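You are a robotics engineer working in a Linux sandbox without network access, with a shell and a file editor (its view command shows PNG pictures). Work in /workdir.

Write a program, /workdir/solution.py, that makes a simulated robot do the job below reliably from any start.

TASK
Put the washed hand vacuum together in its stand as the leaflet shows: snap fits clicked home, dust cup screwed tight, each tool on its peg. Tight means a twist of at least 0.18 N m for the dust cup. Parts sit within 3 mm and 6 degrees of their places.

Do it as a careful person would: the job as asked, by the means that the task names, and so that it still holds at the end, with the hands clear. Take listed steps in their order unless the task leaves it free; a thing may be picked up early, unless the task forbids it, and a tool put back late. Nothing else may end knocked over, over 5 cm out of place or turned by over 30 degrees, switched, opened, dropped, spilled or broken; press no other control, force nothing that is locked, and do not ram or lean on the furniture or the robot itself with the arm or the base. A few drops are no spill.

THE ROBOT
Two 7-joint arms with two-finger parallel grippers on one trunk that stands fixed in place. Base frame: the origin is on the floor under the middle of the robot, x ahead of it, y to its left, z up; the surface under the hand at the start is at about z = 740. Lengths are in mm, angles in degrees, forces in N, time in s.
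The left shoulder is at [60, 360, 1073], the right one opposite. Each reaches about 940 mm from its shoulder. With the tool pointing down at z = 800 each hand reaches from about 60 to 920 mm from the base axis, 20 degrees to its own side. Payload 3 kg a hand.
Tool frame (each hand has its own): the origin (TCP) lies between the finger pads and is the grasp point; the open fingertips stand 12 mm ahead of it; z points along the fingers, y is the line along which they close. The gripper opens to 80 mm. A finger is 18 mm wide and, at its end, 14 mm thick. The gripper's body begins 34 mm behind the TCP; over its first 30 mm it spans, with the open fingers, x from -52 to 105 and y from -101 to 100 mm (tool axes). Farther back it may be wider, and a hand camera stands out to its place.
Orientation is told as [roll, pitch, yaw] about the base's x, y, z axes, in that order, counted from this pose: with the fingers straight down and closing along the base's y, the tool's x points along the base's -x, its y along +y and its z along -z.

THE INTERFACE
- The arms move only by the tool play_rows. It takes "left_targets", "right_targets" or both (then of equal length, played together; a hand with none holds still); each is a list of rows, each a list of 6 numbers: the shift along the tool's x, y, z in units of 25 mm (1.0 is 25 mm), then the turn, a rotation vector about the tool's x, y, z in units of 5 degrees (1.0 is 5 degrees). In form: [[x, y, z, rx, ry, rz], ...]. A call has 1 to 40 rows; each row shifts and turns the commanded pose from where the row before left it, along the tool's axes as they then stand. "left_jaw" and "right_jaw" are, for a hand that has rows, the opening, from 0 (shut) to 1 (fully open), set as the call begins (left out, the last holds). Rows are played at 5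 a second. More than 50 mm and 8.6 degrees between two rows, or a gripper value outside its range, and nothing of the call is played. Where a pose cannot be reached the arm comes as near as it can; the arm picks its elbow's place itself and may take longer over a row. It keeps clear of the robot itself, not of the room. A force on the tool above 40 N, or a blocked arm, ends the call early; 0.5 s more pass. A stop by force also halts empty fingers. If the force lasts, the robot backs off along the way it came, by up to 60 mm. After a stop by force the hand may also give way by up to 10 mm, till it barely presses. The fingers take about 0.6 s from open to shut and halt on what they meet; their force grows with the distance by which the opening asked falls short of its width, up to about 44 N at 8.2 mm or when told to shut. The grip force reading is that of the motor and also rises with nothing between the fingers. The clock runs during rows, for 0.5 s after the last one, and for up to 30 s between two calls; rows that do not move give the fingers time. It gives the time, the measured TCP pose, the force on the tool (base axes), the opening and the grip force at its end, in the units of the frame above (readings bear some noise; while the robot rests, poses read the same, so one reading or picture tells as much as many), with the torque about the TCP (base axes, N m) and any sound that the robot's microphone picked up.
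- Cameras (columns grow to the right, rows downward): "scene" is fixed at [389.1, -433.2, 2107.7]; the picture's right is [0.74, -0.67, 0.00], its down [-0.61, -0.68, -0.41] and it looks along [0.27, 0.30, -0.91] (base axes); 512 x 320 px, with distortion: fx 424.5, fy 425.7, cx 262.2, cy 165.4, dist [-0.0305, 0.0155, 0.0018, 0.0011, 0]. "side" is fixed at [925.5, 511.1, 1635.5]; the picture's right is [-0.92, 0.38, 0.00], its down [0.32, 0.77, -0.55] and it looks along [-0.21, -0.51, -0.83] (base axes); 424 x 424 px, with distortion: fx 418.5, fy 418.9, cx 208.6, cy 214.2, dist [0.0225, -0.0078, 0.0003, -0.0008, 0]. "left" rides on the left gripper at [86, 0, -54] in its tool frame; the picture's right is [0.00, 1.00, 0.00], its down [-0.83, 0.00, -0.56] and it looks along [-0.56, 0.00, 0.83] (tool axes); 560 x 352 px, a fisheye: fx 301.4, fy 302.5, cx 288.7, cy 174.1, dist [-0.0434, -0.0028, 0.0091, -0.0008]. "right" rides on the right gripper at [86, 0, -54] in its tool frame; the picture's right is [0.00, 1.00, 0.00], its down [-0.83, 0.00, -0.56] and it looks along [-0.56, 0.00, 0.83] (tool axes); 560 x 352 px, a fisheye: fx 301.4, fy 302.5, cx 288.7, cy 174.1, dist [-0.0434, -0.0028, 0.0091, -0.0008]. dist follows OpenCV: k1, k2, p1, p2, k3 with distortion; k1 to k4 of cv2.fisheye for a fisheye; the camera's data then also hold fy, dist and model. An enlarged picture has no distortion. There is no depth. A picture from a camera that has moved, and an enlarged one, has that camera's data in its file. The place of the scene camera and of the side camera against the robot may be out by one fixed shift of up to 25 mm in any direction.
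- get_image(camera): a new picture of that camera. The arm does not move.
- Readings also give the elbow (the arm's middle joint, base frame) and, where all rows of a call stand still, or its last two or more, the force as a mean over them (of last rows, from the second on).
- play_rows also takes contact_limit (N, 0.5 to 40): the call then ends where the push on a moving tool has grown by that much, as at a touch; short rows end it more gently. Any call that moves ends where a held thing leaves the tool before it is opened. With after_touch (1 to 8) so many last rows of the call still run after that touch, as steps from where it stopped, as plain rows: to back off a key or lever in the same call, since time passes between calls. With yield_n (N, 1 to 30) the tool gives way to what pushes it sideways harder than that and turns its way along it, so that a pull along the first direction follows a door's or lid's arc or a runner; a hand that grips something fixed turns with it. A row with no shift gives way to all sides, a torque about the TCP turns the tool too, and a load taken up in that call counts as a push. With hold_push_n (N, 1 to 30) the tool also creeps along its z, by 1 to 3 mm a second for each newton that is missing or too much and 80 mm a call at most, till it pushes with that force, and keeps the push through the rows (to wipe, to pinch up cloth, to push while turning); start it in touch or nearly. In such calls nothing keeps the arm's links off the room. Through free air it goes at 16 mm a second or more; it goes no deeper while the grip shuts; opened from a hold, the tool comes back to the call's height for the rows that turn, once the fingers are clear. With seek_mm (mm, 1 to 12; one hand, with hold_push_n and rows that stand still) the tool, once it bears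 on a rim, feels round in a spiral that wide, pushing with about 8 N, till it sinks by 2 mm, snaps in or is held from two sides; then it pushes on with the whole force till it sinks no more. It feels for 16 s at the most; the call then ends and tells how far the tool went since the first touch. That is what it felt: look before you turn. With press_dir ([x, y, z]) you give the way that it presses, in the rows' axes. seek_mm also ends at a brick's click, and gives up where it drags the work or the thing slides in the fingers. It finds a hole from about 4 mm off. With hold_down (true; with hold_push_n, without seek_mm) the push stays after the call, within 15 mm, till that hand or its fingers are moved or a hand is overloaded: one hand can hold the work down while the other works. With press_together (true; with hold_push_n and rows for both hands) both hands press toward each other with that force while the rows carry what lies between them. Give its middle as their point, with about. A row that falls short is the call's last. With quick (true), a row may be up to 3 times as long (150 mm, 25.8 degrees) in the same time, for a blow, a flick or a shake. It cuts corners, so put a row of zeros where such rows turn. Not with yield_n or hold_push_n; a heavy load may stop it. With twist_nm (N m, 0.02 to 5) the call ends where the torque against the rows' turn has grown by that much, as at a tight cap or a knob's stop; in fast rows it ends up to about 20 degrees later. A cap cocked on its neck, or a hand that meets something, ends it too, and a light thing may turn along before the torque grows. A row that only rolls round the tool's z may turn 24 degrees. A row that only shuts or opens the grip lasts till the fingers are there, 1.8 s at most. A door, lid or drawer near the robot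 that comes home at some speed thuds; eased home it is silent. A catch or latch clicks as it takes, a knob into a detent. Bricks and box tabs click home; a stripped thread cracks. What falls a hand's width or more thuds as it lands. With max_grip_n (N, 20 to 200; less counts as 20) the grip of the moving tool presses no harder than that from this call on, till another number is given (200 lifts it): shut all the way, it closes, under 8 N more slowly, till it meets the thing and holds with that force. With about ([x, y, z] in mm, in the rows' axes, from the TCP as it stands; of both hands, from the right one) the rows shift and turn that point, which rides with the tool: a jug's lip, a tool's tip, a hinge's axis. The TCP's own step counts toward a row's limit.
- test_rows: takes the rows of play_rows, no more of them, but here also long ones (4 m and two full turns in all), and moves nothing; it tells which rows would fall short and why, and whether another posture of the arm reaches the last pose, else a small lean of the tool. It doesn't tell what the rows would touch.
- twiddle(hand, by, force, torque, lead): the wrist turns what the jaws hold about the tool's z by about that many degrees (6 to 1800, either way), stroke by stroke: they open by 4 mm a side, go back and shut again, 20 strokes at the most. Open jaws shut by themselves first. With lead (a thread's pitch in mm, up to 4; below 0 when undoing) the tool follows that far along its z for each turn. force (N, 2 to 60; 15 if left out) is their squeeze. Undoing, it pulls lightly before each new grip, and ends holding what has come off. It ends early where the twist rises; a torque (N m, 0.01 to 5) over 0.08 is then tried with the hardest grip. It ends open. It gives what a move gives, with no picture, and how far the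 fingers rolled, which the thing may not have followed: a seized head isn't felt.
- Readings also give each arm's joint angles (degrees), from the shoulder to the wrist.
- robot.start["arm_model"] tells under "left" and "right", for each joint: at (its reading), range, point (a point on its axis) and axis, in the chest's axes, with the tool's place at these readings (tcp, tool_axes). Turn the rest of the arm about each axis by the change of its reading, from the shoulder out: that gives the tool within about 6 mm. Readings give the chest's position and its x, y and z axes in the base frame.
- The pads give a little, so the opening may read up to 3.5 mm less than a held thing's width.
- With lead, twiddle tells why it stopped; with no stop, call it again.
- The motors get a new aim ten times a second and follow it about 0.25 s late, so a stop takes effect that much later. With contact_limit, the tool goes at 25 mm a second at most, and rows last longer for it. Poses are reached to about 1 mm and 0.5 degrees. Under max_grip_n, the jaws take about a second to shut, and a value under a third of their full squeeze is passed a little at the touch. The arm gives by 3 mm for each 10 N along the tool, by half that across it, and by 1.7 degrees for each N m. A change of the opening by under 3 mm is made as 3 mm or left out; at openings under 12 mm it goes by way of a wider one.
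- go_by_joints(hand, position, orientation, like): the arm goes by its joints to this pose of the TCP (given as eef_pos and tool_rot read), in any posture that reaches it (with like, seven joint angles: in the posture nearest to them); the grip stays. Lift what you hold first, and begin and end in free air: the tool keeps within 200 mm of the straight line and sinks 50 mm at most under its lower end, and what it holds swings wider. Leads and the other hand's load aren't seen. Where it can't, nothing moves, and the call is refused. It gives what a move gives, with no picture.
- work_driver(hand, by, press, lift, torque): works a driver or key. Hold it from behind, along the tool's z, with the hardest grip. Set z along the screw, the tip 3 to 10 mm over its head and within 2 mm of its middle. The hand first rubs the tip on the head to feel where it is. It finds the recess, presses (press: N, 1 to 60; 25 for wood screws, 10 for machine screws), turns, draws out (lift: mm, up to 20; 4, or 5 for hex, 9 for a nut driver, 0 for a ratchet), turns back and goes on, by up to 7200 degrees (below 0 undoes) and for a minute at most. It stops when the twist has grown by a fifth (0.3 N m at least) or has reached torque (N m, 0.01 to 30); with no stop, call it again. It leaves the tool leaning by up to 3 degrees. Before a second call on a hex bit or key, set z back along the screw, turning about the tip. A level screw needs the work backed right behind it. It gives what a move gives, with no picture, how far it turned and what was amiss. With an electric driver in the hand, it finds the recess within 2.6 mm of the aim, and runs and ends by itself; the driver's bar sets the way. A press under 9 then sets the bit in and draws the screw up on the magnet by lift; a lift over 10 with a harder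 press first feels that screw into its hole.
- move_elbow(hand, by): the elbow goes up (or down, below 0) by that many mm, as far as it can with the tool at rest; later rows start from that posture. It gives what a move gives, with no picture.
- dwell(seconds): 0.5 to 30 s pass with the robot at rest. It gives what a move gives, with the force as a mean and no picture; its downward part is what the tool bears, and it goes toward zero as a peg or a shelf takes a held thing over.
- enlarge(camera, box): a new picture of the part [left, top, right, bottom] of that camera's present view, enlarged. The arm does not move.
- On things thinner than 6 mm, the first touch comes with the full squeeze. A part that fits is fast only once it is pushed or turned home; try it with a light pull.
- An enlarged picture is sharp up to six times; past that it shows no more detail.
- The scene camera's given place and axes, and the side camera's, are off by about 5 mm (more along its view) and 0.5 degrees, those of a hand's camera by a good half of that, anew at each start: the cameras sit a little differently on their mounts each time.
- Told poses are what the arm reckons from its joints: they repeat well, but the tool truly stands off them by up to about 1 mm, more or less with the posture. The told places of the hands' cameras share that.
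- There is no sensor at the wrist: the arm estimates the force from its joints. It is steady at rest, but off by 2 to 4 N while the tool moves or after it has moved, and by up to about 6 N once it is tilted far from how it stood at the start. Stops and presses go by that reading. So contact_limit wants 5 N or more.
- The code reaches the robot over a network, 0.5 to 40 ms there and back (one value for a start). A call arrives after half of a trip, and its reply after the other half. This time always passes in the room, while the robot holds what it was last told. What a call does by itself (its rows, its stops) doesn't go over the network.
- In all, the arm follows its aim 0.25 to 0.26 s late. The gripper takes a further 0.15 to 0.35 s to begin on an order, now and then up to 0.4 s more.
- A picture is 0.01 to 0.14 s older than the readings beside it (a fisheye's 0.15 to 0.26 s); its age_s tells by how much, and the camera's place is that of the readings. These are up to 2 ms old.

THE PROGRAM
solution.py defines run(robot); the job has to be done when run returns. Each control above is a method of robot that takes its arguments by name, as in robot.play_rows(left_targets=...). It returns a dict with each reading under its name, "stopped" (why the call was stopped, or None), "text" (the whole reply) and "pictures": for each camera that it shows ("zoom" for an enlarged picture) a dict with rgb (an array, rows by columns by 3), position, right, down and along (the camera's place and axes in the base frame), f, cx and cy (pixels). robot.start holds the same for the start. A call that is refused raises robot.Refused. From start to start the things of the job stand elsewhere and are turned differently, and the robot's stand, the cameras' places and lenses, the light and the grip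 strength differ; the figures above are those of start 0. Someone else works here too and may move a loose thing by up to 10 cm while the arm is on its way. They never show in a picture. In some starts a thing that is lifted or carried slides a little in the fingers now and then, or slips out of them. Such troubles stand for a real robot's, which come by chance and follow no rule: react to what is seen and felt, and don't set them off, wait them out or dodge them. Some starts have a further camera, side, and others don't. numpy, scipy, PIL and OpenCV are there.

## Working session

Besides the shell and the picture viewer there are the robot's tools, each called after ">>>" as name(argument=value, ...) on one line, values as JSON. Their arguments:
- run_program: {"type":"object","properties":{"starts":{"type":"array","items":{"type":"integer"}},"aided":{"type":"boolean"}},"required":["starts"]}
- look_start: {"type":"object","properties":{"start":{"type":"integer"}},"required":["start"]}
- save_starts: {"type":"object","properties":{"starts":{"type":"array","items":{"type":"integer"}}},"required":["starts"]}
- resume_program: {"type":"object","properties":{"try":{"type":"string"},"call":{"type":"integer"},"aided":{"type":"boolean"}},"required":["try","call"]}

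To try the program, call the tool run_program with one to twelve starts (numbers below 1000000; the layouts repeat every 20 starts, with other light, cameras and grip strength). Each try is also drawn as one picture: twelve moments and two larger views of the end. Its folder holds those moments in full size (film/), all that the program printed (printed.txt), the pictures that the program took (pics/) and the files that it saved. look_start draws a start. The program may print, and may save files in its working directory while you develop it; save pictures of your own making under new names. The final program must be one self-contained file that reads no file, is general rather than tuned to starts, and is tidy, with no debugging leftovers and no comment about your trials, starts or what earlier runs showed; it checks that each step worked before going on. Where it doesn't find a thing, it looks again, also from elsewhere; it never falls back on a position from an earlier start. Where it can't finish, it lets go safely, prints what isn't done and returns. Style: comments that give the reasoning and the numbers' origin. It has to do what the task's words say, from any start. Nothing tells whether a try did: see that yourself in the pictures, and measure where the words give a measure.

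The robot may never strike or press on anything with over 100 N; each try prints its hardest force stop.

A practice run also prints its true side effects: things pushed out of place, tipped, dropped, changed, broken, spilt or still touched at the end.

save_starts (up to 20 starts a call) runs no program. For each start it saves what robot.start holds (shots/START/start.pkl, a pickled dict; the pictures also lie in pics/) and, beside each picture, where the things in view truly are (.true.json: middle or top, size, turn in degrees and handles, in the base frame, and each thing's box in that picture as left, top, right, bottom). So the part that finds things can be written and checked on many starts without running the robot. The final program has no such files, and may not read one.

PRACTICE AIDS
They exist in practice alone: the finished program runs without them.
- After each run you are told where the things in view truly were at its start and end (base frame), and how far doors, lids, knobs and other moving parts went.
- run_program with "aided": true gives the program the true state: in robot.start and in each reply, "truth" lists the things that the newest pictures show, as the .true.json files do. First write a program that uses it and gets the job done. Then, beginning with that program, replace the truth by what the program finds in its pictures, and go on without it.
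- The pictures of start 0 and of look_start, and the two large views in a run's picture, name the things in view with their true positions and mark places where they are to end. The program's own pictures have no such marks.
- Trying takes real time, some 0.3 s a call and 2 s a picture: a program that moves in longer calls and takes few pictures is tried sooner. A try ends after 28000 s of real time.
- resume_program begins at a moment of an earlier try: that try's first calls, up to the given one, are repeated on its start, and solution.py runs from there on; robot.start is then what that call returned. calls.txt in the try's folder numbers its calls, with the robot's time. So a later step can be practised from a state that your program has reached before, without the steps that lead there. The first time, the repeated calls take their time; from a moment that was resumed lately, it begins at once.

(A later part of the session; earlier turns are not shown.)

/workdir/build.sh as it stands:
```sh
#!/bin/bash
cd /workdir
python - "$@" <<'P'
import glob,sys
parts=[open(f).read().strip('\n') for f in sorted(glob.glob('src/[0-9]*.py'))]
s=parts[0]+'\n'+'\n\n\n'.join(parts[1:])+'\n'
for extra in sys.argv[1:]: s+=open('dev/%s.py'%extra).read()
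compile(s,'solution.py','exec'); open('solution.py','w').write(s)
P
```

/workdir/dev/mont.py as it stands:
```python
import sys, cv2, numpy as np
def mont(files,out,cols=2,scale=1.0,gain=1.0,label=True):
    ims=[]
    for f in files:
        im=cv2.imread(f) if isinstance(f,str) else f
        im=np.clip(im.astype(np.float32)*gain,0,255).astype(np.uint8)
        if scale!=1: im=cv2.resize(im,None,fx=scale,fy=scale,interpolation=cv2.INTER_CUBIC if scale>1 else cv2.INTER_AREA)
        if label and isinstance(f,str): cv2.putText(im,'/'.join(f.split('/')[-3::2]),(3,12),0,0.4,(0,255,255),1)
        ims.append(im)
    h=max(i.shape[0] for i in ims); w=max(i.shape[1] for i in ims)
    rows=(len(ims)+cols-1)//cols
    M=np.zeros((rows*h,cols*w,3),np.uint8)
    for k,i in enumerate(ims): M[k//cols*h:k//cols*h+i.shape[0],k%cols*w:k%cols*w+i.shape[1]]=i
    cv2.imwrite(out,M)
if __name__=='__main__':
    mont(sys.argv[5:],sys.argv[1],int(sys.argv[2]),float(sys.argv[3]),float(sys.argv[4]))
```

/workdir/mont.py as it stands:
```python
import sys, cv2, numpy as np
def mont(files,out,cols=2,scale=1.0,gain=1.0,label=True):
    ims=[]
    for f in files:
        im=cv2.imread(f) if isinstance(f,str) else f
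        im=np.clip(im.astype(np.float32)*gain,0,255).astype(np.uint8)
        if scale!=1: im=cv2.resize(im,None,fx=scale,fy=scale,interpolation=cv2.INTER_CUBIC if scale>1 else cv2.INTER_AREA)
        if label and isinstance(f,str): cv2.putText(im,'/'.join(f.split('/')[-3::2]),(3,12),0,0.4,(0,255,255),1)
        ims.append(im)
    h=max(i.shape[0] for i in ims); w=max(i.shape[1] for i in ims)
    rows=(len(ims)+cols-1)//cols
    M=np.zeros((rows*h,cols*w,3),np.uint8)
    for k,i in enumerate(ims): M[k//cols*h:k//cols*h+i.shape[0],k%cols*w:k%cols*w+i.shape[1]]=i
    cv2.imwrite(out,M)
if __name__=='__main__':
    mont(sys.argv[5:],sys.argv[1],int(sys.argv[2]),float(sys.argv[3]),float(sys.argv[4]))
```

>>> run_program(starts=[1010,1011,1012,1013,1014,1015,1016,1017,1018,1019])

```text
start 1010: the program ran to its end; ended at 1122 s after 636 calls; force stops 0; side effects: none; picture: runs/057_start1010/film.png
truly, at the start (base frame, mm): battery pack middle [838.0, 370.0, 780.0], turned -90.0 degrees; sealing ring middle [753.0, 270.0, 760.0], turned -90.0 degrees; foam sleeve middle [658.0, 343.0, 764.0], turned 151.0 degrees; mesh strainer middle [677.0, 262.0, 768.0], turned -128.0 degrees; extension tube middle [702.0, -276.0, 796.0], turned -152.0 degrees; crevice nozzle middle [650.0, -186.0, 788.0], turned 35.0 degrees; dusting brush middle [771.0, -289.0, 772.0], turned -178.0 degrees; mattress nozzle middle [627.0, -263.0, 775.0], turned 118.0 degrees; motor unit middle [758.0, 386.0, 770.0], turned 139.0 degrees; pleated filter middle [820.0, 240.0, 758.0], turned -17.0 degrees; dust cup middle [790.0, -215.0, 770.0], turned -120.0 degrees; nose cone middle [849.0, -295.0, 765.0], turned -81.0 degrees; vacuum parts tray middle [753.0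, 320.0, 751.0], turned -90.0 degrees; nozzle tray middle [744.0, -271.0, 745.0], turned -86.0 degrees; vacuum stand middle [778.0, 20.0, 763.0], turned -90.0 degrees
truly, at the end (base frame, mm): battery pack middle [777.0, 115.0, 794.0], turned -156.0 degrees; sealing ring middle [777.0, 115.0, 876.0], turned -140.0 degrees; foam sleeve middle [777.0, 115.0, 906.0], turned 87.0 degrees; mesh strainer middle [778.0, 114.0, 911.0], turned -178.0 degrees; extension tube middle [777.0, 45.0, 810.0], turned -92.0 degrees; crevice nozzle middle [778.0, 0.0, 802.0], turned -90.0 degrees; dusting brush middle [778.0, -45.0, 786.0], turned -149.0 degrees; mattress nozzle middle [778.0, -91.0, 789.0], turned 90.0 degrees; motor unit middle [777.0, 115.0, 859.0], turned 128.0 degrees; pleated filter middle [777.0, 115.0, 908.0], turned 31.0 degrees; dust cup middle [777.0, 115.0, 914.0], turned -141.0 degrees; nose cone middle [777.0, 115.0, 960.0], turned -66.0 degrees
the motor isn't where it was
The vacuum is put together.

start 1011: the program ran to its end; ended at 1190 s after 692 calls; force stops 0; side effects: none; picture: runs/057_start1011/film.png
truly, at the start (base frame, mm): battery pack middle [737.0, 225.0, 780.0], turned -88.0 degrees; sealing ring middle [655.0, 123.0, 760.0], turned -88.0 degrees; foam sleeve middle [568.0, 89.0, 764.0], turned 4.0 degrees; mesh strainer middle [564.0, 148.0, 768.0], turned -139.0 degrees; extension tube middle [652.0, -415.0, 796.0], turned 122.0 degrees; crevice nozzle middle [596.0, -356.0, 788.0], turned -122.0 degrees; dusting brush middle [573.0, -426.0, 772.0], turned 75.0 degrees; mattress nozzle middle [538.0, -327.0, 775.0], turned -168.0 degrees; motor unit middle [652.0, 222.0, 787.0], turned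 -88.0 degrees; pleated filter middle [719.0, 161.0, 758.0], turned 51.0 degrees; dust cup middle [751.0, -385.0, 770.0], turned 72.0 degrees; nose cone middle [736.0, -463.0, 765.0], turned -92.0 degrees; vacuum parts tray middle [653.0, 172.0, 751.0], turned -88.0 degrees; vacuum stand middle [678.0, -130.0, 763.0], turned -90.0 degrees; nozzle tray middle [653.0, -410.0, 745.0], turned -92.0 degrees
truly, at the end (base frame, mm): battery pack middle [678.0, -35.0, 794.0], turned -107.0 degrees; sealing ring middle [678.0, -34.0, 876.0], turned -107.0 degrees; foam sleeve middle [678.0, -34.0, 906.0], turned -33.0 degrees; mesh strainer middle [678.0, -34.0, 911.0], turned 165.0 degrees; extension tube middle [678.0, -105.0, 810.0], turned 77.0 degrees; crevice nozzle middle [678.0, -150.0, 802.0], turned -90.0 degrees; dusting brush middle [678.0, -195.0, 786.0], turned 105.0 degrees; mattress nozzle middle [678.0, -240.0, 789.0], turned -90.0 degrees; motor unit middle [678.0, -35.0, 859.0], turned -107.0 degrees; pleated filter middle [678.0, -35.0, 908.0], turned 104.0 degrees; dust cup middle [678.0, -35.0, 914.0], turned -67.0 degrees; nose cone middle [678.0, -35.0, 960.0], turned -63.0 degrees; nozzle tray middle [653.0, -410.0, 745.0], turned -92.0 degrees
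the foam isn't in the fingers as it should be
the right arm was stopped in row 3 (right hand): the force on the tool changed by as much as was asked; the commanded pose now lies on the row's line, as far along as the tool got
The vacuum is put together.

start 1012: the program ran to its end; ended at 952 s after 527 calls; force stops 0; side effects: none; picture: runs/057_start1012/film.png
truly, at the start (base frame, mm): battery pack middle [745.0, 299.0, 780.0], turned -87.0 degrees; sealing ring middle [653.0, 270.0, 760.0], turned -90.0 degrees; foam sleeve middle [543.0, 378.0, 764.0], turned -30.0 degrees; mesh strainer middle [579.0, 315.0, 768.0], turned -141.0 degrees; extension tube middle [697.0, -277.0, 796.0], turned -121.0 degrees; crevice nozzle middle [586.0, -283.0, 788.0], turned -120.0 degrees; dusting brush middle [502.0, -99.0, 766.0], turned 111.0 degrees; mattress nozzle middle [593.0, -352.0, 775.0], turned 175.0 degrees; motor unit middle [723.0, 371.0, 771.0], turned -108.0 degrees; pleated filter middle [707.0, 261.0, 759.0], turned -35.0 degrees; dust cup middle [748.0, -221.0, 782.0], turned -90.0 degrees; nose cone middle [763.0, -308.0, 765.0], turned 8.0 degrees; vacuum parts tray middle [653.0, 320.0, 751.0], turned -90.0 degrees; vacuum stand middle [678.0, 20.0, 763.0], turned -90.0 degrees
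truly, at the end (base frame, mm): battery pack middle [678.0, 114.0, 794.0], turned -90.0 degrees; sealing ring middle [678.0, 115.0, 876.0], turned -108.0 degrees; foam sleeve middle [678.0, 114.0, 906.0], turned -63.0 degrees; mesh strainer middle [679.0, 114.0, 911.0], turned -171.0 degrees; extension tube middle [678.0, 45.0, 810.0], turned 180.0 degrees; crevice nozzle middle [678.0, 0.0, 802.0], turned -90.0 degrees; dusting brush middle [678.0, -45.0, 786.0], turned 140.0 degrees; mattress nozzle middle [678.0, -90.0, 789.0], turned 90.0 degrees; motor unit middle [678.0, 114.0, 859.0], turned 69.0 degrees; pleated filter middle [678.0, 114.0, 908.0], turned -80.0 degrees; dust cup middle [678.0, 114.0, 914.0], turned -84.0 degrees; nose cone middle [678.0, 114.0, 960.0], turned 34.0 degrees; vacuum parts tray middle [653.0, 320.0, 751.0], turned -90.0 degrees; nozzle tray middle [662.0, -270.0, 745.0], turned -90.0 degrees
The vacuum is put together.

start 1013: the program ran to its end; ended at 1168 s after 674 calls; force stops 0; side effects: none; picture: runs/057_start1013/film.png
truly, at the start (base frame, mm): battery pack middle [615.0, 385.0, 780.0], turned -27.0 degrees; sealing ring middle [684.0, 247.0, 760.0], turned -106.0 degrees; foam sleeve middle [795.0, 254.0, 764.0], turned -27.0 degrees; mesh strainer middle [622.0, 288.0, 768.0], turned 153.0 degrees; extension tube middle [727.0, -218.0, 796.0], turned -8.0 degrees; crevice nozzle middle [742.0, -342.0, 788.0], turned -110.0 degrees; dusting brush middle [655.0, -287.0, 772.0], turned -73.0 degrees; mattress nozzle middle [620.0, -233.0, 775.0], turned -97.0 degrees; motor unit middle [702.0, 345.0, 770.0], turned -49.0 degrees; pleated filter middle [777.0, 187.0, 758.0], turned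 -177.0 degrees; dust cup middle [836.0, -281.0, 770.0], turned 162.0 degrees; nose cone middle [682.0, -361.0, 765.0], turned -96.0 degrees; vacuum parts tray middle [697.0, 296.0, 751.0], turned -106.0 degrees; vacuum stand middle [728.0, -30.0, 763.0], turned -90.0 degrees; nozzle tray middle [730.0, -310.0, 745.0], turned -90.0 degrees
truly, at the end (base frame, mm): battery pack middle [727.0, 65.0, 794.0], turned -65.0 degrees; sealing ring middle [728.0, 65.0, 876.0], turned -123.0 degrees; foam sleeve middle [728.0, 65.0, 906.0], turned -47.0 degrees; mesh strainer middle [727.0, 65.0, 911.0], turned 136.0 degrees; extension tube middle [728.0, -5.0, 810.0], turned 67.0 degrees; crevice nozzle middle [728.0, -49.0, 802.0], turned -90.0 degrees; dusting brush middle [728.0, -95.0, 786.0], turned -28.0 degrees; mattress nozzle middle [728.0, -140.0, 789.0], turned -91.0 degrees; motor unit middle [727.0, 65.0, 859.0], turned 159.0 degrees; dust cup middle [727.0, 65.0, 914.0], turned -158.0 degrees; nose cone middle [727.0, 65.0, 960.0], turned -67.0 degrees; vacuum parts tray middle [697.0, 296.0, 751.0], turned -106.0 degrees
the motor isn't where it was
the right arm was stopped in row 7 (right hand): the force on the tool changed by as much as was asked; the commanded pose now lies on the row's line, as far along as the tool got
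The vacuum is put together.

start 1014: the program ran to its end; ended at 1117 s after 644 calls; force stops 0; side effects: none; picture: runs/057_start1014/film.png
truly, at the start (base frame, mm): battery pack middle [848.0, 340.0, 780.0], turned -113.0 degrees; sealing ring middle [748.0, 266.0, 760.0], turned -98.0 degrees; foam sleeve middle [679.0, 377.0, 764.0], turned -98.0 degrees; mesh strainer middle [664.0, 278.0, 768.0], turned -98.0 degrees; extension tube middle [641.0, -256.0, 796.0], turned -69.0 degrees; crevice nozzle middle [651.0, -326.0, 788.0], turned -13.0 degrees; dusting brush middle [708.0, -306.0, 772.0], turned -37.0 degrees; mattress nozzle middle [753.0, -219.0, 775.0], turned -99.0 degrees; motor unit middle [763.0, 364.0, 787.0], turned -98.0 degrees; pleated filter middle [659.0, 332.0, 758.0], turned 71.0 degrees; dust cup middle [837.0, -232.0, 782.0], turned -99.0 degrees; nose cone middle [658.0, -173.0, 765.0], turned 163.0 degrees; nozzle tray middle [746.0, -268.0, 745.0], turned -99.0 degrees; vacuum stand middle [778.0, 20.0, 763.0], turned -90.0 degrees; vacuum parts tray middle [756.0, 315.0, 751.0], turned -98.0 degrees
truly, at the end (base frame, mm): battery pack middle [778.0, 115.0, 794.0], turned -124.0 degrees; sealing ring middle [778.0, 115.0, 876.0], turned -129.0 degrees; foam sleeve middle [778.0, 115.0, 906.0], turned -115.0 degrees; mesh strainer middle [779.0, 114.0, 911.0], turned -98.0 degrees; extension tube middle [778.0, 45.0, 810.0], turned -9.0 degrees; crevice nozzle middle [778.0, 0.0, 802.0], turned -90.0 degrees; dusting brush middle [778.0, -45.0, 786.0], turned -133.0 degrees; mattress nozzle middle [778.0, -90.0, 789.0], turned -90.0 degrees; motor unit middle [778.0, 115.0, 859.0],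 turned -114.0 degrees; pleated filter middle [778.0, 115.0, 908.0], turned 78.0 degrees; dust cup middle [778.0, 115.0, 914.0], turned -14.0 degrees; nose cone middle [778.0, 115.0, 960.0], turned -170.0 degrees
the left arm falls short of its goal
The vacuum is put together.

start 1015: the program ran to its end; ended at 979 s after 540 calls; force stops 0; side effects: none; picture: runs/057_start1015/film.png
truly, at the start (base frame, mm): battery pack middle [774.0, 432.0, 780.0], turned -81.0 degrees; sealing ring middle [706.0, 320.0, 760.0], turned -81.0 degrees; foam sleeve middle [648.0, 450.0, 764.0], turned -170.0 degrees; mesh strainer middle [582.0, 396.0, 768.0], turned 59.0 degrees; extension tube middle [642.0, -180.0, 796.0], turned 55.0 degrees; crevice nozzle middle [685.0, -236.0, 788.0], turned 140.0 degrees; dusting brush middle [595.0, -311.0, 772.0], turned -179.0 degrees; mattress nozzle middle [600.0, -254.0, 775.0], turned 118.0 degrees; motor unit middle [713.0, 389.0, 770.0], turned -52.0 degrees; pleated filter middle [797.0, 373.0, 758.0], turned 172.0 degrees; dust cup middle [784.0, -177.0, 782.0], turned -84.0 degrees; nose cone middle [799.0, -249.0, 765.0], turned -148.0 degrees; nozzle tray middle [705.0, -235.0, 745.0], turned -84.0 degrees; vacuum stand middle [728.0, 70.0, 763.0], turned -90.0 degrees; vacuum parts tray middle [698.0, 369.0, 751.0], turned -81.0 degrees; vacuum leaflet middle [993.0, 75.0, 873.0], turned -90.0 degrees
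truly, at the end (base frame, mm): battery pack middle [728.0, 165.0, 794.0], turned -100.0 degrees; sealing ring middle [728.0, 165.0, 876.0], turned -101.0 degrees; foam sleeve middle [728.0, 165.0, 906.0], turned 153.0 degrees; mesh strainer middle [728.0, 164.0, 911.0], turned 40.0 degrees; extension tube middle [728.0, 95.0, 810.0], turned 131.0 degrees; crevice nozzle middle [728.0, 50.0, 802.0], turned -90.0 degrees; dusting brush middle [728.0, 5.0, 786.0], turned -119.0 degrees; mattress nozzle middle [728.0, -40.0, 789.0], turned 90.0 degrees; motor unit middle [728.0, 165.0, 859.0], turned 164.0 degrees; pleated filter middle [728.0, 165.0, 908.0], turned 97.0 degrees; dust cup middle [728.0, 165.0, 914.0], turned -36.0 degrees; nose cone middle [728.0, 165.0, 960.0], turned -119.0 degrees; vacuum parts tray middle [698.0, 369.0, 751.0], turned -81.0 degrees
The vacuum is put together.

start 1016: the program ran to its end; ended at 965 s after 537 calls; force stops 0; side effects: none; picture: runs/057_start1016/film.png
truly, at the start (base frame, mm): battery pack middle [742.0, 368.0, 780.0], turned 175.0 degrees; sealing ring middle [630.0, 279.0, 760.0], turned -96.0 degrees; foam sleeve middle [573.0, 344.0, 764.0], turned -70.0 degrees; mesh strainer middle [541.0, 411.0, 768.0], turned 76.0 degrees; extension tube middle [621.0, -229.0, 796.0], turned -166.0 degrees; crevice nozzle middle [801.0, -174.0, 782.0], turned 137.0 degrees; dusting brush middle [620.0, -333.0, 772.0], turned 64.0 degrees; mattress nozzle middle [555.0, -237.0, 775.0], turned -56.0 degrees; motor unit middle [675.0, 382.0, 770.0], turned -28.0 degrees; pleated filter middle [736.0, 244.0, 758.0], turned -79.0 degrees; dust cup middle [722.0, -257.0, 770.0], turned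 -124.0 degrees; nose cone middle [696.0, -355.0, 765.0], turned 125.0 degrees; vacuum parts tray middle [635.0, 329.0, 751.0], turned -96.0 degrees; vacuum stand middle [678.0, 20.0, 763.0], turned -90.0 degrees
truly, at the end (base frame, mm): battery pack middle [678.0, 115.0, 794.0], turned 148.0 degrees; sealing ring middle [677.0, 115.0, 876.0], turned -110.0 degrees; foam sleeve middle [677.0, 115.0, 906.0], turned -99.0 degrees; mesh strainer middle [678.0, 115.0, 911.0], turned 52.0 degrees; extension tube middle [677.0, 45.0, 810.0], turned -91.0 degrees; crevice nozzle middle [678.0, 0.0, 802.0], turned -90.0 degrees; dusting brush middle [678.0, -45.0, 786.0], turned 94.0 degrees; mattress nozzle middle [678.0, -90.0, 789.0], turned 90.0 degrees; motor unit middle [678.0, 115.0, 859.0], turned 174.0 degrees; pleated filter middle [678.0, 115.0, 908.0], turned 90.0 degrees; dust cup middle [678.0, 115.0, 914.0], turned -114.0 degrees; nose cone middle [678.0, 115.0, 960.0], turned 171.0 degrees; vacuum parts tray middle [635.0, 329.0, 751.0], turned -96.0 degrees; nozzle tray middle [652.0, -280.0, 745.0], turned -91.0 degrees
The vacuum is put together.

start 1017: the program ran to its end; ended at 1021 s after 573 calls; force stops 0; side effects: none; picture: runs/057_start1017/film.png
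truly, at the start (base frame, mm): battery pack middle [745.0, 303.0, 780.0], turned -152.0 degrees; sealing ring middle [676.0, 173.0, 760.0], turned -86.0 degrees; foam sleeve middle [572.0, 253.0, 764.0], turned -74.0 degrees; mesh strainer middle [573.0, 150.0, 768.0], turned -50.0 degrees; extension tube middle [629.0, -390.0, 796.0], turned -35.0 degrees; crevice nozzle middle [594.0, -331.0, 788.0], turned -157.0 degrees; dusting brush middle [681.0, -471.0, 772.0], turned -155.0 degrees; mattress nozzle middle [551.0, -419.0, 775.0], turned -121.0 degrees; motor unit middle [647.0, 260.0, 770.0], turned -118.0 degrees; pleated filter middle [752.0, 230.0, 758.0], turned 179.0 degrees; dust cup middle [738.0, -330.0, 782.0], turned -90.0 degrees; nose cone middle [714.0, -407.0, 765.0], turned -99.0 degrees; vacuum parts tray middle [673.0, 223.0, 751.0], turned -86.0 degrees; nozzle tray middle [653.0, -380.0, 745.0], turned -90.0 degrees; vacuum stand middle [678.0, -80.0, 763.0], turned -90.0 degrees
truly, at the end (base frame, mm): battery pack middle [678.0, 15.0, 794.0], turned 169.0 degrees; sealing ring middle [677.0, 16.0, 876.0], turned -112.0 degrees; foam sleeve middle [678.0, 15.0, 906.0], turned -100.0 degrees; mesh strainer middle [678.0, 15.0, 911.0], turned -60.0 degrees; extension tube middle [678.0, -54.0, 810.0], turned 55.0 degrees; crevice nozzle middle [678.0, -100.0, 802.0], turned -90.0 degrees; dusting brush middle [678.0, -145.0, 786.0], turned -81.0 degrees; mattress nozzle middle [678.0, -190.0, 789.0], turned -90.0 degrees; motor unit middle [678.0, 15.0, 859.0], turned 70.0 degrees; pleated filter middle [678.0, 15.0, 908.0], turned 54.0 degrees; dust cup middle [678.0, 15.0, 914.0], turned -75.0 degrees; nose cone middle [678.0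, 15.0, 960.0], turned -103.0 degrees; nozzle tray middle [653.0, -380.0, 745.0], turned -90.0 degrees
the motor isn't where it was
The vacuum is put together.

start 1018: the program ran to its end; ended at 1151 s after 665 calls; force stops 0; side effects: none; picture: runs/057_start1018/film.png
truly, at the start (base frame, mm): battery pack middle [798.0, 292.0, 780.0], turned -98.0 degrees; sealing ring middle [700.0, 205.0, 760.0], turned -98.0 degrees; foam sleeve middle [629.0, 280.0, 764.0], turned 157.0 degrees; mesh strainer middle [616.0, 217.0, 768.0], turned -98.0 degrees; extension tube middle [720.0, -250.0, 796.0], turned 93.0 degrees; crevice nozzle middle [582.0, -232.0, 782.0], turned 22.0 degrees; dusting brush middle [672.0, -420.0, 772.0], turned -74.0 degrees; mattress nozzle middle [635.0, -329.0, 775.0], turned -10.0 degrees; motor unit middle [717.0, 330.0, 770.0], turned 4.0 degrees; pleated filter middle [817.0, 200.0, 758.0], turned 69.0 degrees; dust cup middle [800.0, -270.0, 770.0], turned 88.0 degrees; nose cone middle [813.0, -417.0, 765.0], turned -20.0 degrees; vacuum parts tray middle [707.0, 255.0, 751.0], turned -98.0 degrees; vacuum stand middle [728.0, -30.0, 763.0], turned -90.0 degrees; nozzle tray middle [727.0, -342.0, 745.0], turned -90.0 degrees
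truly, at the end (base frame, mm): battery pack middle [728.0, 65.0, 794.0], turned -130.0 degrees; sealing ring middle [727.0, 64.0, 876.0], turned -112.0 degrees; foam sleeve middle [727.0, 65.0, 906.0], turned 94.0 degrees; mesh strainer middle [727.0, 65.0, 911.0], turned -116.0 degrees; extension tube middle [728.0, -5.0, 810.0], turned 167.0 degrees; crevice nozzle middle [728.0, -50.0, 802.0], turned 90.0 degrees; dusting brush middle [728.0, -95.0, 786.0], turned -15.0 degrees; mattress nozzle middle [728.0, -140.0, 789.0], turned -90.0 degrees; motor unit middle [728.0, 65.0, 859.0], turned 123.0 degrees; pleated filter middle [728.0, 65.0, 908.0], turned 103.0 degrees; dust cup middle [728.0, 65.0, 914.0], turned -102.0 degrees; nose cone middle [728.0, 65.0, 960.0], turned 11.0 degrees; nozzle tray middle [727.0, -342.0, 745.0], turned -90.0 degrees
the motor isn't where it was
the brush isn't where it was
The vacuum is put together.

start 1019: the program ran to its end; ended at 2298 s after 1305 calls; force stops 0; side effects: vac brush on the floor; picture: runs/057_start1019/film.png
truly, at the start (base frame, mm): battery pack middle [788.0, 380.0, 780.0], turned 0.0 degrees; sealing ring middle [703.0, 270.0, 760.0], turned -90.0 degrees; foam sleeve middle [640.0, 408.0, 764.0], turned 8.0 degrees; mesh strainer middle [630.0, 313.0, 768.0], turned 103.0 degrees; extension tube middle [674.0, -290.0, 796.0], turned -120.0 degrees; crevice nozzle middle [731.0, -273.0, 788.0], turned -134.0 degrees; dusting brush middle [625.0, -367.0, 772.0], turned 15.0 degrees; mattress nozzle middle [613.0, -302.0, 775.0], turned -121.0 degrees; motor unit middle [714.0, 370.0, 770.0], turned 108.0 degrees; pleated filter middle [773.0, 278.0, 758.0],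 turned 163.0 degrees; dust cup middle [674.0, -203.0, 770.0], turned -68.0 degrees; nose cone middle [787.0, -335.0, 765.0], turned -94.0 degrees; vacuum parts tray middle [703.0, 320.0, 751.0], turned -90.0 degrees; vacuum stand middle [728.0, 20.0, 763.0], turned -90.0 degrees; nozzle tray middle [705.0, -280.0, 745.0], turned -94.0 degrees
truly, at the end (base frame, mm): battery pack middle [728.0, 115.0, 794.0], turned -30.0 degrees; sealing ring middle [728.0, 115.0, 876.0], turned -108.0 degrees; foam sleeve middle [728.0, 115.0, 906.0], turned -22.0 degrees; mesh strainer middle [729.0, 115.0, 911.0], turned 70.0 degrees; extension tube middle [674.0, -290.0, 796.0], turned -120.0 degrees; crevice nozzle middle [731.0, -273.0, 788.0], turned -134.0 degrees; dusting brush middle [235.0, 388.0, 15.0], turned -92.0 degrees; mattress nozzle middle [728.0, -90.0, 789.0], turned -90.0 degrees; motor unit middle [728.0, 115.0, 859.0], turned 158.0 degrees; pleated filter middle [728.0, 115.0, 908.0], turned 130.0 degrees; dust cup middle [728.0, 115.0, 914.0], turned 69.0 degrees; nose cone middle [728.0, 115.0, 960.0], turned -64.0 degrees; vacuum parts tray middle [703.0, 320.0, 751.0], turned -90.0 degrees; nozzle tray middle [705.0, -280.0, 745.0], turned -94.0 degrees
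the motor isn't where it was
the brush slipped out of the fingers
the brush slipped out of the fingers
the brush isn't to be seen
the brush isn't to be seen
the brush isn't to be seen
the brush isn't to be seen
the brush isn't to be seen
Not done: the brush isn't in its place; the crevice isn't in its place; the tube isn't in its place
```

```bash
cd /workdir; cmp solution.py dev/final_v2.py && echo same; ls runs | tail -12; head -c 1500 runs/057_start1013/calls.txt; echo; for s in 1010 1011 1012 1013 1014 1015 1016 1017 1018 1019; do echo "$s: $(grep -o -i 'heard[^|;]*' runs/057_start$s/calls.txt | tr '\n' ' ' | cut -c1-200)"; done; ls runs/057_start1013 runs/057_start1013/film; ls runs/057_start1013/pics | wc -l
```

```text
same
055_start2019
056_start2019
057_start1010
057_start1011
057_start1012
057_start1013
057_start1014
057_start1015
057_start1016
057_start1017
057_start1018
057_start1019
1 1.2 s go_by_joints
2 2.4 s go_by_joints
3 3.5 s play_rows
4 4.8 s play_rows
5 6.7 s go_by_joints
6 8.5 s go_by_joints
7 9.7 s play_rows
8 9.7 s get_image
9 11.8 s go_by_joints
10 13.7 s play_rows
11 13.7 s get_image
12 15.6 s go_by_joints
13 17.4 s go_by_joints
14 18.6 s play_rows
15 18.6 s get_image
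16 20.3 s go_by_joints
17 22.1 s go_by_joints
18 23.2 s play_rows
19 23.2 s get_image
20 24.8 s go_by_joints
21 25.9 s play_rows
22 26.0 s get_image
23 27.9 s go_by_joints
24 29.7 s go_by_joints
25 30.8 s play_rows
26 30.9 s get_image
27 32.2 s go_by_joints
28 33.5 s go_by_joints
29 34.6 s play_rows
30 36.0 s play_rows
31 37.8 s go_by_joints
32 39.5 s go_by_joints
33 40.7 s play_rows
34 40.7 s get_image
35 42.0 s go_by_joints
36 43.2 s play_rows
37 43.2 s get_image
38 45.1 s go_by_joints
39 46.9 s go_by_joints
40 48.1 s play_rows
41 48.1 s get_image
42 49.8 s go_by_joints
43 51.5 s go_by_joints
44 52.6 s play_rows
45 52.6 s get_image
46 54.2 s go_by_joints
47 55.3 s play_rows
48 55.3 s get_image
49 57.2 s go_by_joints
50 59.1 s go_by_joints
51 60.2 s play_rows
52 60.2 s get_image
53 91.4 s go_by_joints
54 92.5 s play_rows
55 92.5 s enlarge
56 94.2 s go_by_joints
57 95.3 s play_rows
58 95.3 s enlarge
59 97.4 s go_by_joints
60 98.5 s play_rows
61 98.5 s enlarge
62 101.2 s go_by_joints
63 102.3 s play_rows
64 102.3 s enlarge
65 104.1 s go_by_joints
66 105.4 s go_by_joints
67 106.5 s play_rows
68 106.6 s enlarge
69 108.5 s go_by_joints
70 110.1 s go_by_joints
71 111.2 s play_rows
7
1010: 
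1011: 
1012: 
1013: 
1014: 
1015: 
1016: 
1017: 
1018: 
1019: 
runs/057_start1013:
calls.txt
film
film.png
pics
printed.txt
solution.py

runs/057_start1013/film:
00_0s.png
01_36s.png
02_97s.png
03_138s.png
04_204s.png
05_294s.png
06_369s.png
07_515s.png
08_708s.png
09_876s.png
10_1023s.png
11_1168s.png
290
```

View /workdir/runs/057_start1013/film.png

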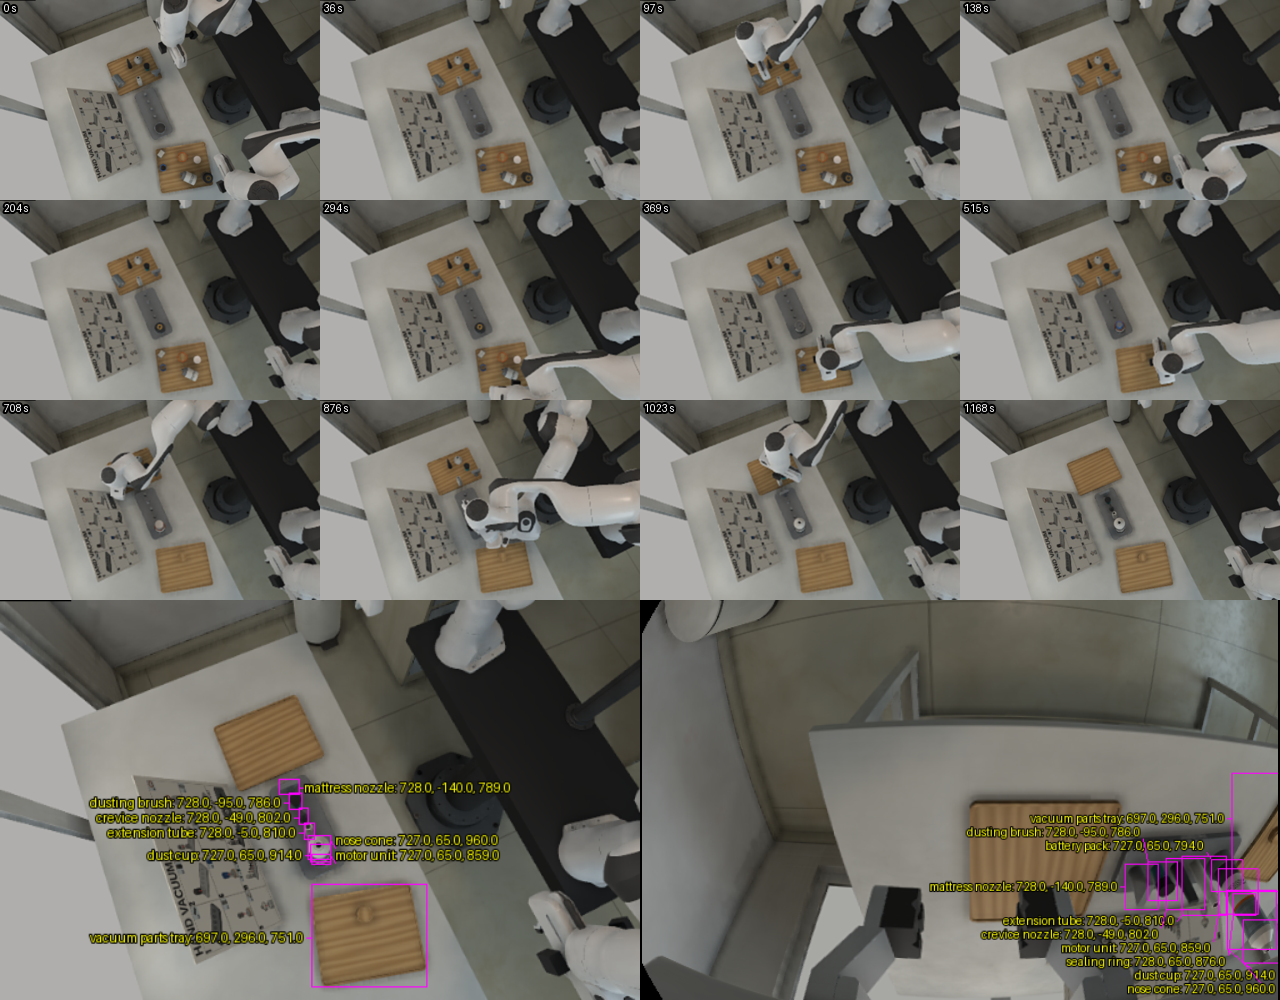

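```bash
cd /workdir && for s in 1011 1013 1014 1019; do echo == $s; grep -n -v "s \(go_by_joints\|play_rows\|get_image\|enlarge\)$" runs/057_start$s/calls.txt | cut -c1-160 | head -30; done; ls runs/057_start1013/pics | grep png | tr '\n' ' '
```

```text
== 1011
== 1013
== 1014
== 1019
000_left.png 000_right.png 000_scene.png 000_side.png 009_left.png 013_left.png 018_left.png 023_left.png 026_left.png 031_left.png 040_right.png 044_right.png 049_right.png 053_right.png 057_right.png 062_right.png 066_zoom.png 069_zoom.png 073_zoom.png 076_zoom.png 081_zoom.png 091_zoom.png 094_zoom.png 098_zoom.png 102_zoom.png 106_zoom.png 109_zoom.png 113_zoom.png 117_zoom.png 120_zoom.png 126_zoom.png 130_zoom.png 134_zoom.png 141_zoom.png 146_zoom.png 158_left.png 161_left.png 166_left.png 170_left.png 173_left.png 178_left.png 187_right.png 190_right.png 194_right.png 199_right.png 202_right.png 206_right.png 214_zoom.png 220_zoom.png 224_zoom.png 229_zoom.png 232_zoom.png 238_zoom.png 246_zoom.png 249_zoom.png 261_zoom.png 267_zoom.png 270_zoom.png 275_zoom.png 279_zoom.png 282_zoom.png 286_zoom.png 289_zoom.png 293_zoom.png 300_zoom.png 302_zoom.png 307_zoom.png 313_zoom.png 316_zoom.png 326_zoom.png 332_zoom.png 334_zoom.png 339_zoom.png 342_zoom.png 346_zoom.png 349_zoom.png 353_zoom.png 358_zoom.png 361_zoom.png 366_zoom.png 370_zoom.png 373_zoom.png 380_zoom.png 390_zoom.png 397_zoom.png 410_left.png 414_left.png 418_left.png 422_left.png 425_left.png 429_left.png 437_right.png 440_right.png 445_right.png 449_right.png 452_right.png 456_right.png 462_zoom.png 467_zoom.png 473_zoom.png 477_zoom.png 479_zoom.png 485_zoom.png 492_zoom.png 495_zoom.png 503_zoom.png 512_zoom.png 514_zoom.png 522_zoom.png 525_zoom.png 580_zoom.png 582_zoom.png 588_zoom.png 592_zoom.png 595_zoom.png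 607_zoom.png 612_zoom.png 614_zoom.png 620_zoom.png 624_zoom.png 627_zoom.png 633_zoom.png 637_zoom.png 639_zoom.png 644_zoom.png 649_zoom.png 652_zoom.png 658_zoom.png 662_zoom.png 664_zoom.png 669_zoom.png 672_zoom.png 676_zoom.png 682_zoom.png 687_zoom.png 689_zoom.png 694_zoom.png 698_zoom.png 701_zoom.png 708_zoom.png 712_zoom.png 716_zoom.png 719_zoom.png 722_zoom.png 725_zoom.png 
```

```bash
cd /workdir && P=runs/057_start1013/pics; python dev/mont.py v/m.png 5 0.45 1 $P/{289,293,307,313,316,370,373,380,390,397}_zoom.png
```

```text
(no output)
```

View /workdir/v/m.png

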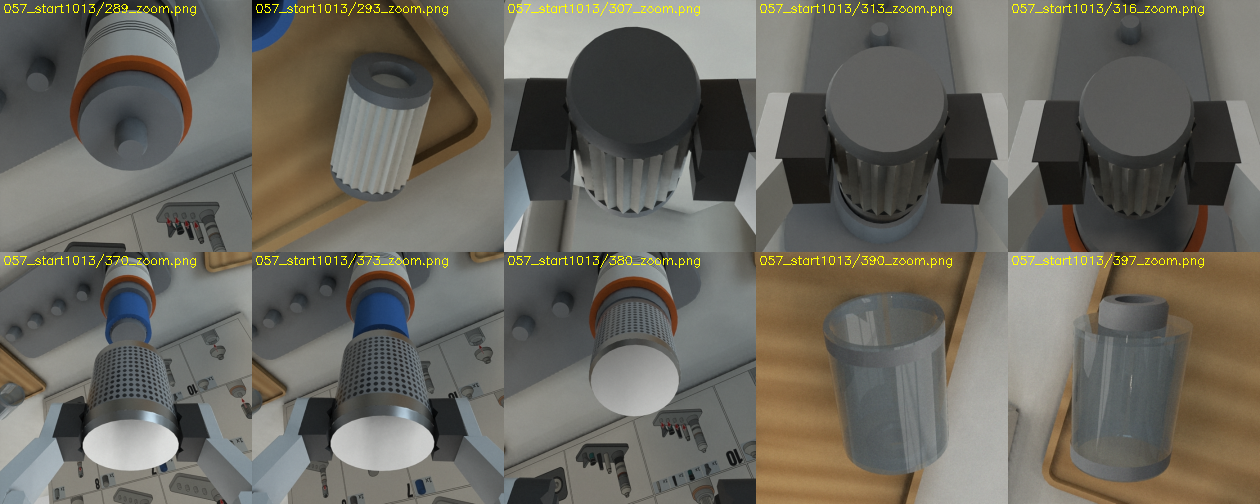

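```bash
cd /workdir && ./build.sh debug; P=runs/057_start1019/pics; ls $P | grep png | tail -130 | head -75 | tr '\n' ' '
```

```text
327_zoom.png 330_zoom.png 335_zoom.png 339_zoom.png 342_zoom.png 353_zoom.png 361_zoom.png 363_zoom.png 371_zoom.png 375_zoom.png 378_zoom.png 381_zoom.png 387_zoom.png 392_zoom.png 394_zoom.png 399_zoom.png 404_zoom.png 407_zoom.png 413_zoom.png 423_zoom.png 433_zoom.png 435_zoom.png 441_zoom.png 447_zoom.png 450_zoom.png 456_zoom.png 468_zoom.png 470_zoom.png 478_zoom.png 480_zoom.png 543_zoom.png 545_zoom.png 550_zoom.png 554_zoom.png 557_zoom.png 571_zoom.png 577_zoom.png 579_zoom.png 584_zoom.png 588_zoom.png 591_zoom.png 598_zoom.png 603_zoom.png 605_zoom.png 619_left.png 622_left.png 626_left.png 631_left.png 634_left.png 638_left.png 646_right.png 649_right.png 653_right.png 657_right.png 660_right.png 664_right.png 668_zoom.png 672_zoom.png 677_zoom.png 681_zoom.png 684_zoom.png 689_zoom.png 700_left.png 703_left.png 707_left.png 711_left.png 714_left.png 718_left.png 727_right.png 730_right.png 734_right.png 738_right.png 741_right.png 745_right.png 748_zoom.png 
```

>>> run_program(starts=[1011,1013,1014,1019], aided=true)

```text
start 1011: the program ran to its end; ended at 1075 s after 618 calls; force stops 0; side effects: none; picture: runs/058_start1011/film.png
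truly, at the start (base frame, mm): battery pack middle [737.0, 225.0, 780.0], turned -88.0 degrees; sealing ring middle [655.0, 123.0, 760.0], turned -88.0 degrees; foam sleeve middle [568.0, 89.0, 764.0], turned 4.0 degrees; mesh strainer middle [564.0, 148.0, 768.0], turned -139.0 degrees; extension tube middle [652.0, -415.0, 796.0], turned 122.0 degrees; crevice nozzle middle [596.0, -356.0, 788.0], turned -122.0 degrees; dusting brush middle [573.0, -426.0, 772.0], turned 75.0 degrees; mattress nozzle middle [538.0, -327.0, 775.0], turned -168.0 degrees; motor unit middle [652.0, 222.0, 787.0], turned -88.0 degrees; pleated filter middle [719.0, 161.0, 758.0], turned 51.0 degrees; dust cup middle [751.0, -385.0, 770.0], turned 72.0 degrees; nose cone middle [736.0, -463.0, 765.0], turned -92.0 degrees; vacuum parts tray middle [653.0, 172.0, 751.0], turned -88.0 degrees; vacuum stand middle [678.0, -130.0, 763.0], turned -90.0 degrees; nozzle tray middle [653.0, -410.0, 745.0], turned -92.0 degrees
truly, at the end (base frame, mm): battery pack middle [678.0, -35.0, 794.0], turned -117.0 degrees; sealing ring middle [678.0, -35.0, 876.0], turned -118.0 degrees; foam sleeve middle [677.0, -35.0, 906.0], turned -28.0 degrees; mesh strainer middle [677.0, -35.0, 911.0], turned -169.0 degrees; extension tube middle [678.0, -105.0, 810.0], turned -148.0 degrees; crevice nozzle middle [678.0, -150.0, 802.0], turned -89.0 degrees; dusting brush middle [678.0, -195.0, 786.0], turned 106.0 degrees; mattress nozzle middle [678.0, -240.0, 789.0], turned -90.0 degrees; motor unit middle [678.0, -35.0, 859.0], turned -138.0 degrees; pleated filter middle [678.0, -35.0, 908.0], turned 95.0 degrees; dust cup middle [678.0, -35.0, 914.0], turned -91.0 degrees; nose cone middle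 [678.0, -35.0, 960.0], turned -63.0 degrees; nozzle tray middle [653.0, -410.0, 745.0], turned -92.0 degrees
the motor slipped out of the fingers
The vacuum is put together.

start 1013: the program ran to its end; ended at 1159 s after 666 calls; force stops 0; side effects: none; picture: runs/058_start1013/film.png
truly, at the start (base frame, mm): battery pack middle [615.0, 385.0, 780.0], turned -27.0 degrees; sealing ring middle [684.0, 247.0, 760.0], turned -106.0 degrees; foam sleeve middle [795.0, 254.0, 764.0], turned -27.0 degrees; mesh strainer middle [622.0, 288.0, 768.0], turned 153.0 degrees; extension tube middle [727.0, -218.0, 796.0], turned -8.0 degrees; crevice nozzle middle [742.0, -342.0, 788.0], turned -110.0 degrees; dusting brush middle [655.0, -287.0, 772.0], turned -73.0 degrees; mattress nozzle middle [620.0, -233.0, 775.0], turned -97.0 degrees; motor unit middle [702.0, 345.0, 770.0], turned -49.0 degrees; pleated filter middle [777.0, 187.0, 758.0], turned -177.0 degrees; dust cup middle [836.0, -281.0, 770.0], turned 162.0 degrees; nose cone middle [682.0, -361.0, 765.0], turned -96.0 degrees; vacuum parts tray middle [697.0, 296.0, 751.0], turned -106.0 degrees; vacuum stand middle [728.0, -30.0, 763.0], turned -90.0 degrees; nozzle tray middle [730.0, -310.0, 745.0], turned -90.0 degrees
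truly, at the end (base frame, mm): battery pack middle [728.0, 65.0, 794.0], turned -61.0 degrees; sealing ring middle [727.0, 66.0, 876.0], turned -124.0 degrees; foam sleeve middle [727.0, 65.0, 906.0], turned -46.0 degrees; mesh strainer middle [727.0, 65.0, 911.0], turned 131.0 degrees; extension tube middle [728.0, -4.0, 810.0], turned 67.0 degrees; crevice nozzle middle [728.0, -50.0, 802.0], turned -90.0 degrees; dusting brush middle [728.0, -95.0, 786.0], turned 2.0 degrees; mattress nozzle middle [728.0, -140.0, 789.0], turned -90.0 degrees; motor unit middle [728.0, 65.0, 859.0], turned 156.0 degrees; dust cup middle [728.0, 65.0, 914.0], turned -99.0 degrees; nose cone middle [728.0, 65.0, 960.0], turned -66.0 degrees; vacuum parts tray middle [697.0, 296.0, 751.0], turned -106.0 degrees
the motor isn't where it was
the brush isn't where it was
The vacuum is put together.

start 1014: the program ran to its end; ended at 1169 s after 665 calls; force stops 0; side effects: none; picture: runs/058_start1014/film.png
truly, at the start (base frame, mm): battery pack middle [848.0, 340.0, 780.0], turned -113.0 degrees; sealing ring middle [748.0, 266.0, 760.0], turned -98.0 degrees; foam sleeve middle [679.0, 377.0, 764.0], turned -98.0 degrees; mesh strainer middle [664.0, 278.0, 768.0], turned -98.0 degrees; extension tube middle [641.0, -256.0, 796.0], turned -69.0 degrees; crevice nozzle middle [651.0, -326.0, 788.0], turned -13.0 degrees; dusting brush middle [708.0, -306.0, 772.0], turned -37.0 degrees; mattress nozzle middle [753.0, -219.0, 775.0], turned -99.0 degrees; motor unit middle [763.0, 364.0, 787.0], turned -98.0 degrees; pleated filter middle [659.0, 332.0, 758.0], turned 71.0 degrees; dust cup middle [837.0, -232.0, 782.0], turned -99.0 degrees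; nose cone middle [658.0, -173.0, 765.0], turned 163.0 degrees; nozzle tray middle [746.0, -268.0, 745.0], turned -99.0 degrees; vacuum stand middle [778.0, 20.0, 763.0], turned -90.0 degrees; vacuum parts tray middle [756.0, 315.0, 751.0], turned -98.0 degrees
truly, at the end (base frame, mm): battery pack middle [778.0, 115.0, 794.0], turned -129.0 degrees; sealing ring middle [778.0, 115.0, 876.0], turned -145.0 degrees; foam sleeve middle [778.0, 115.0, 906.0], turned -116.0 degrees; mesh strainer middle [778.0, 115.0, 911.0], turned -99.0 degrees; extension tube middle [778.0, 45.0, 810.0], turned -9.0 degrees; crevice nozzle middle [778.0, 0.0, 802.0], turned -90.0 degrees; dusting brush middle [778.0, -45.0, 786.0], turned -142.0 degrees; mattress nozzle middle [778.0, -90.0, 789.0], turned -90.0 degrees; motor unit middle [778.0, 115.0, 859.0], turned -115.0 degrees; pleated filter middle [778.0, 115.0, 908.0], turned 76.0 degrees; dust cup middle [778.0, 115.0, 914.0], turned -15.0 degrees; nose cone middle [778.0, 115.0, 960.0], turned -166.0 degrees
the ring isn't in the fingers as it should be
The vacuum is put together.

start 1019: the program ran to its end; ended at 1629 s after 867 calls; force stops 1, the hardest at 42 N; side effects: none; picture: runs/058_start1019/film.png
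truly, at the start (base frame, mm): battery pack middle [788.0, 380.0, 780.0], turned 0.0 degrees; sealing ring middle [703.0, 270.0, 760.0], turned -90.0 degrees; foam sleeve middle [640.0, 408.0, 764.0], turned 8.0 degrees; mesh strainer middle [630.0, 313.0, 768.0], turned 103.0 degrees; extension tube middle [674.0, -290.0, 796.0], turned -120.0 degrees; crevice nozzle middle [731.0, -273.0, 788.0], turned -134.0 degrees; dusting brush middle [625.0, -367.0, 772.0], turned 15.0 degrees; mattress nozzle middle [613.0, -302.0, 775.0], turned -121.0 degrees; motor unit middle [714.0, 370.0, 770.0], turned 108.0 degrees; pleated filter middle [773.0, 278.0, 758.0], turned 163.0 degrees; dust cup middle [674.0, -203.0, 770.0], turned -68.0 degrees; nose cone middle [787.0, -335.0, 765.0], turned -94.0 degrees; vacuum parts tray middle [703.0, 320.0, 751.0], turned -90.0 degrees; vacuum stand middle [728.0, 20.0, 763.0], turned -90.0 degrees; nozzle tray middle [705.0, -280.0, 745.0], turned -94.0 degrees
truly, at the end (base frame, mm): battery pack middle [728.0, 115.0, 794.0], turned -29.0 degrees; sealing ring middle [728.0, 115.0, 876.0], turned -135.0 degrees; foam sleeve middle [728.0, 115.0, 906.0], turned -6.0 degrees; mesh strainer middle [729.0, 115.0, 911.0], turned 89.0 degrees; extension tube middle [728.0, 46.0, 810.0], turned -45.0 degrees; crevice nozzle middle [728.0, 0.0, 802.0], turned 90.0 degrees; dusting brush middle [728.0, -45.0, 786.0], turned 74.0 degrees; mattress nozzle middle [728.0, -90.0, 789.0], turned -90.0 degrees; motor unit middle [728.0, 115.0, 859.0], turned 27.0 degrees; pleated filter middle [728.0, 115.0, 908.0], turned 109.0 degrees; dust cup middle [728.0, 115.0, 914.0], turned 76.0 degrees; nose cone middle [728.0, 115.0, 960.0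], turned -64.0 degrees; vacuum parts tray middle [703.0, 320.0, 751.0], turned -90.0 degrees; nozzle tray middle [705.0, -280.0, 745.0], turned -94.0 degrees
the motor isn't where it was
the crevice slipped out of the fingers
The vacuum is put together.
```

```bash
cd /workdir && ./build.sh && cmp solution.py dev/final_v2.py && echo restored; L=runs/058_start1019/log.txt; n=$(grep -n -i "above\|40 N\|force on the tool ex\|overload" $L | head -1 | cut -d: -f1); grep -n "stopped" $L | grep -v "changed by as much" | cut -c1-260; echo; [ -n "$n" ] && sed -n "$((n-22)),$((n+10))p" $L | cut -c1-230
```

```text
restored
553:453 play l n18 [729.0, 115.3, 939.1] [0.3, -0.2, -11.8] F [-0.2, 1.7, 2.3] Tz 0.17 w 48.5 28.5 stopped in row 10 (left hand): the torque grew by the amount asked; the commanded pose is now the measured one
574:474 play l n18 [729.1, 115.2, 939.3] [0.3, 0.2, -26.2] F [0.8, 1.6, 0.7] Tz 0.12 w 47.0 27.7 stopped in row 15 (left hand): the torque grew by the amount asked; the commanded pose is now the measured one
588:488 play l n18 [729.6, 115.1, 940.2] [0.1, -0.3, 12.3] F [1.0, 1.8, 1.6] Tz -0.34 w 48.2 27.7 stopped in row 3 (left hand): the force on the tool passed its limit at 42 N (the readings are from after the 
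728:598 play r n9 [731.6, -273.2, 911.6] [-0.4, 0.1, 43.7] F [0.9, 1.3, 0.7] Tz -0.08 w 0.0 3.0 stopped in row 4 (right hand): the held thing left the tool; the commanded pose is now the measured one
```

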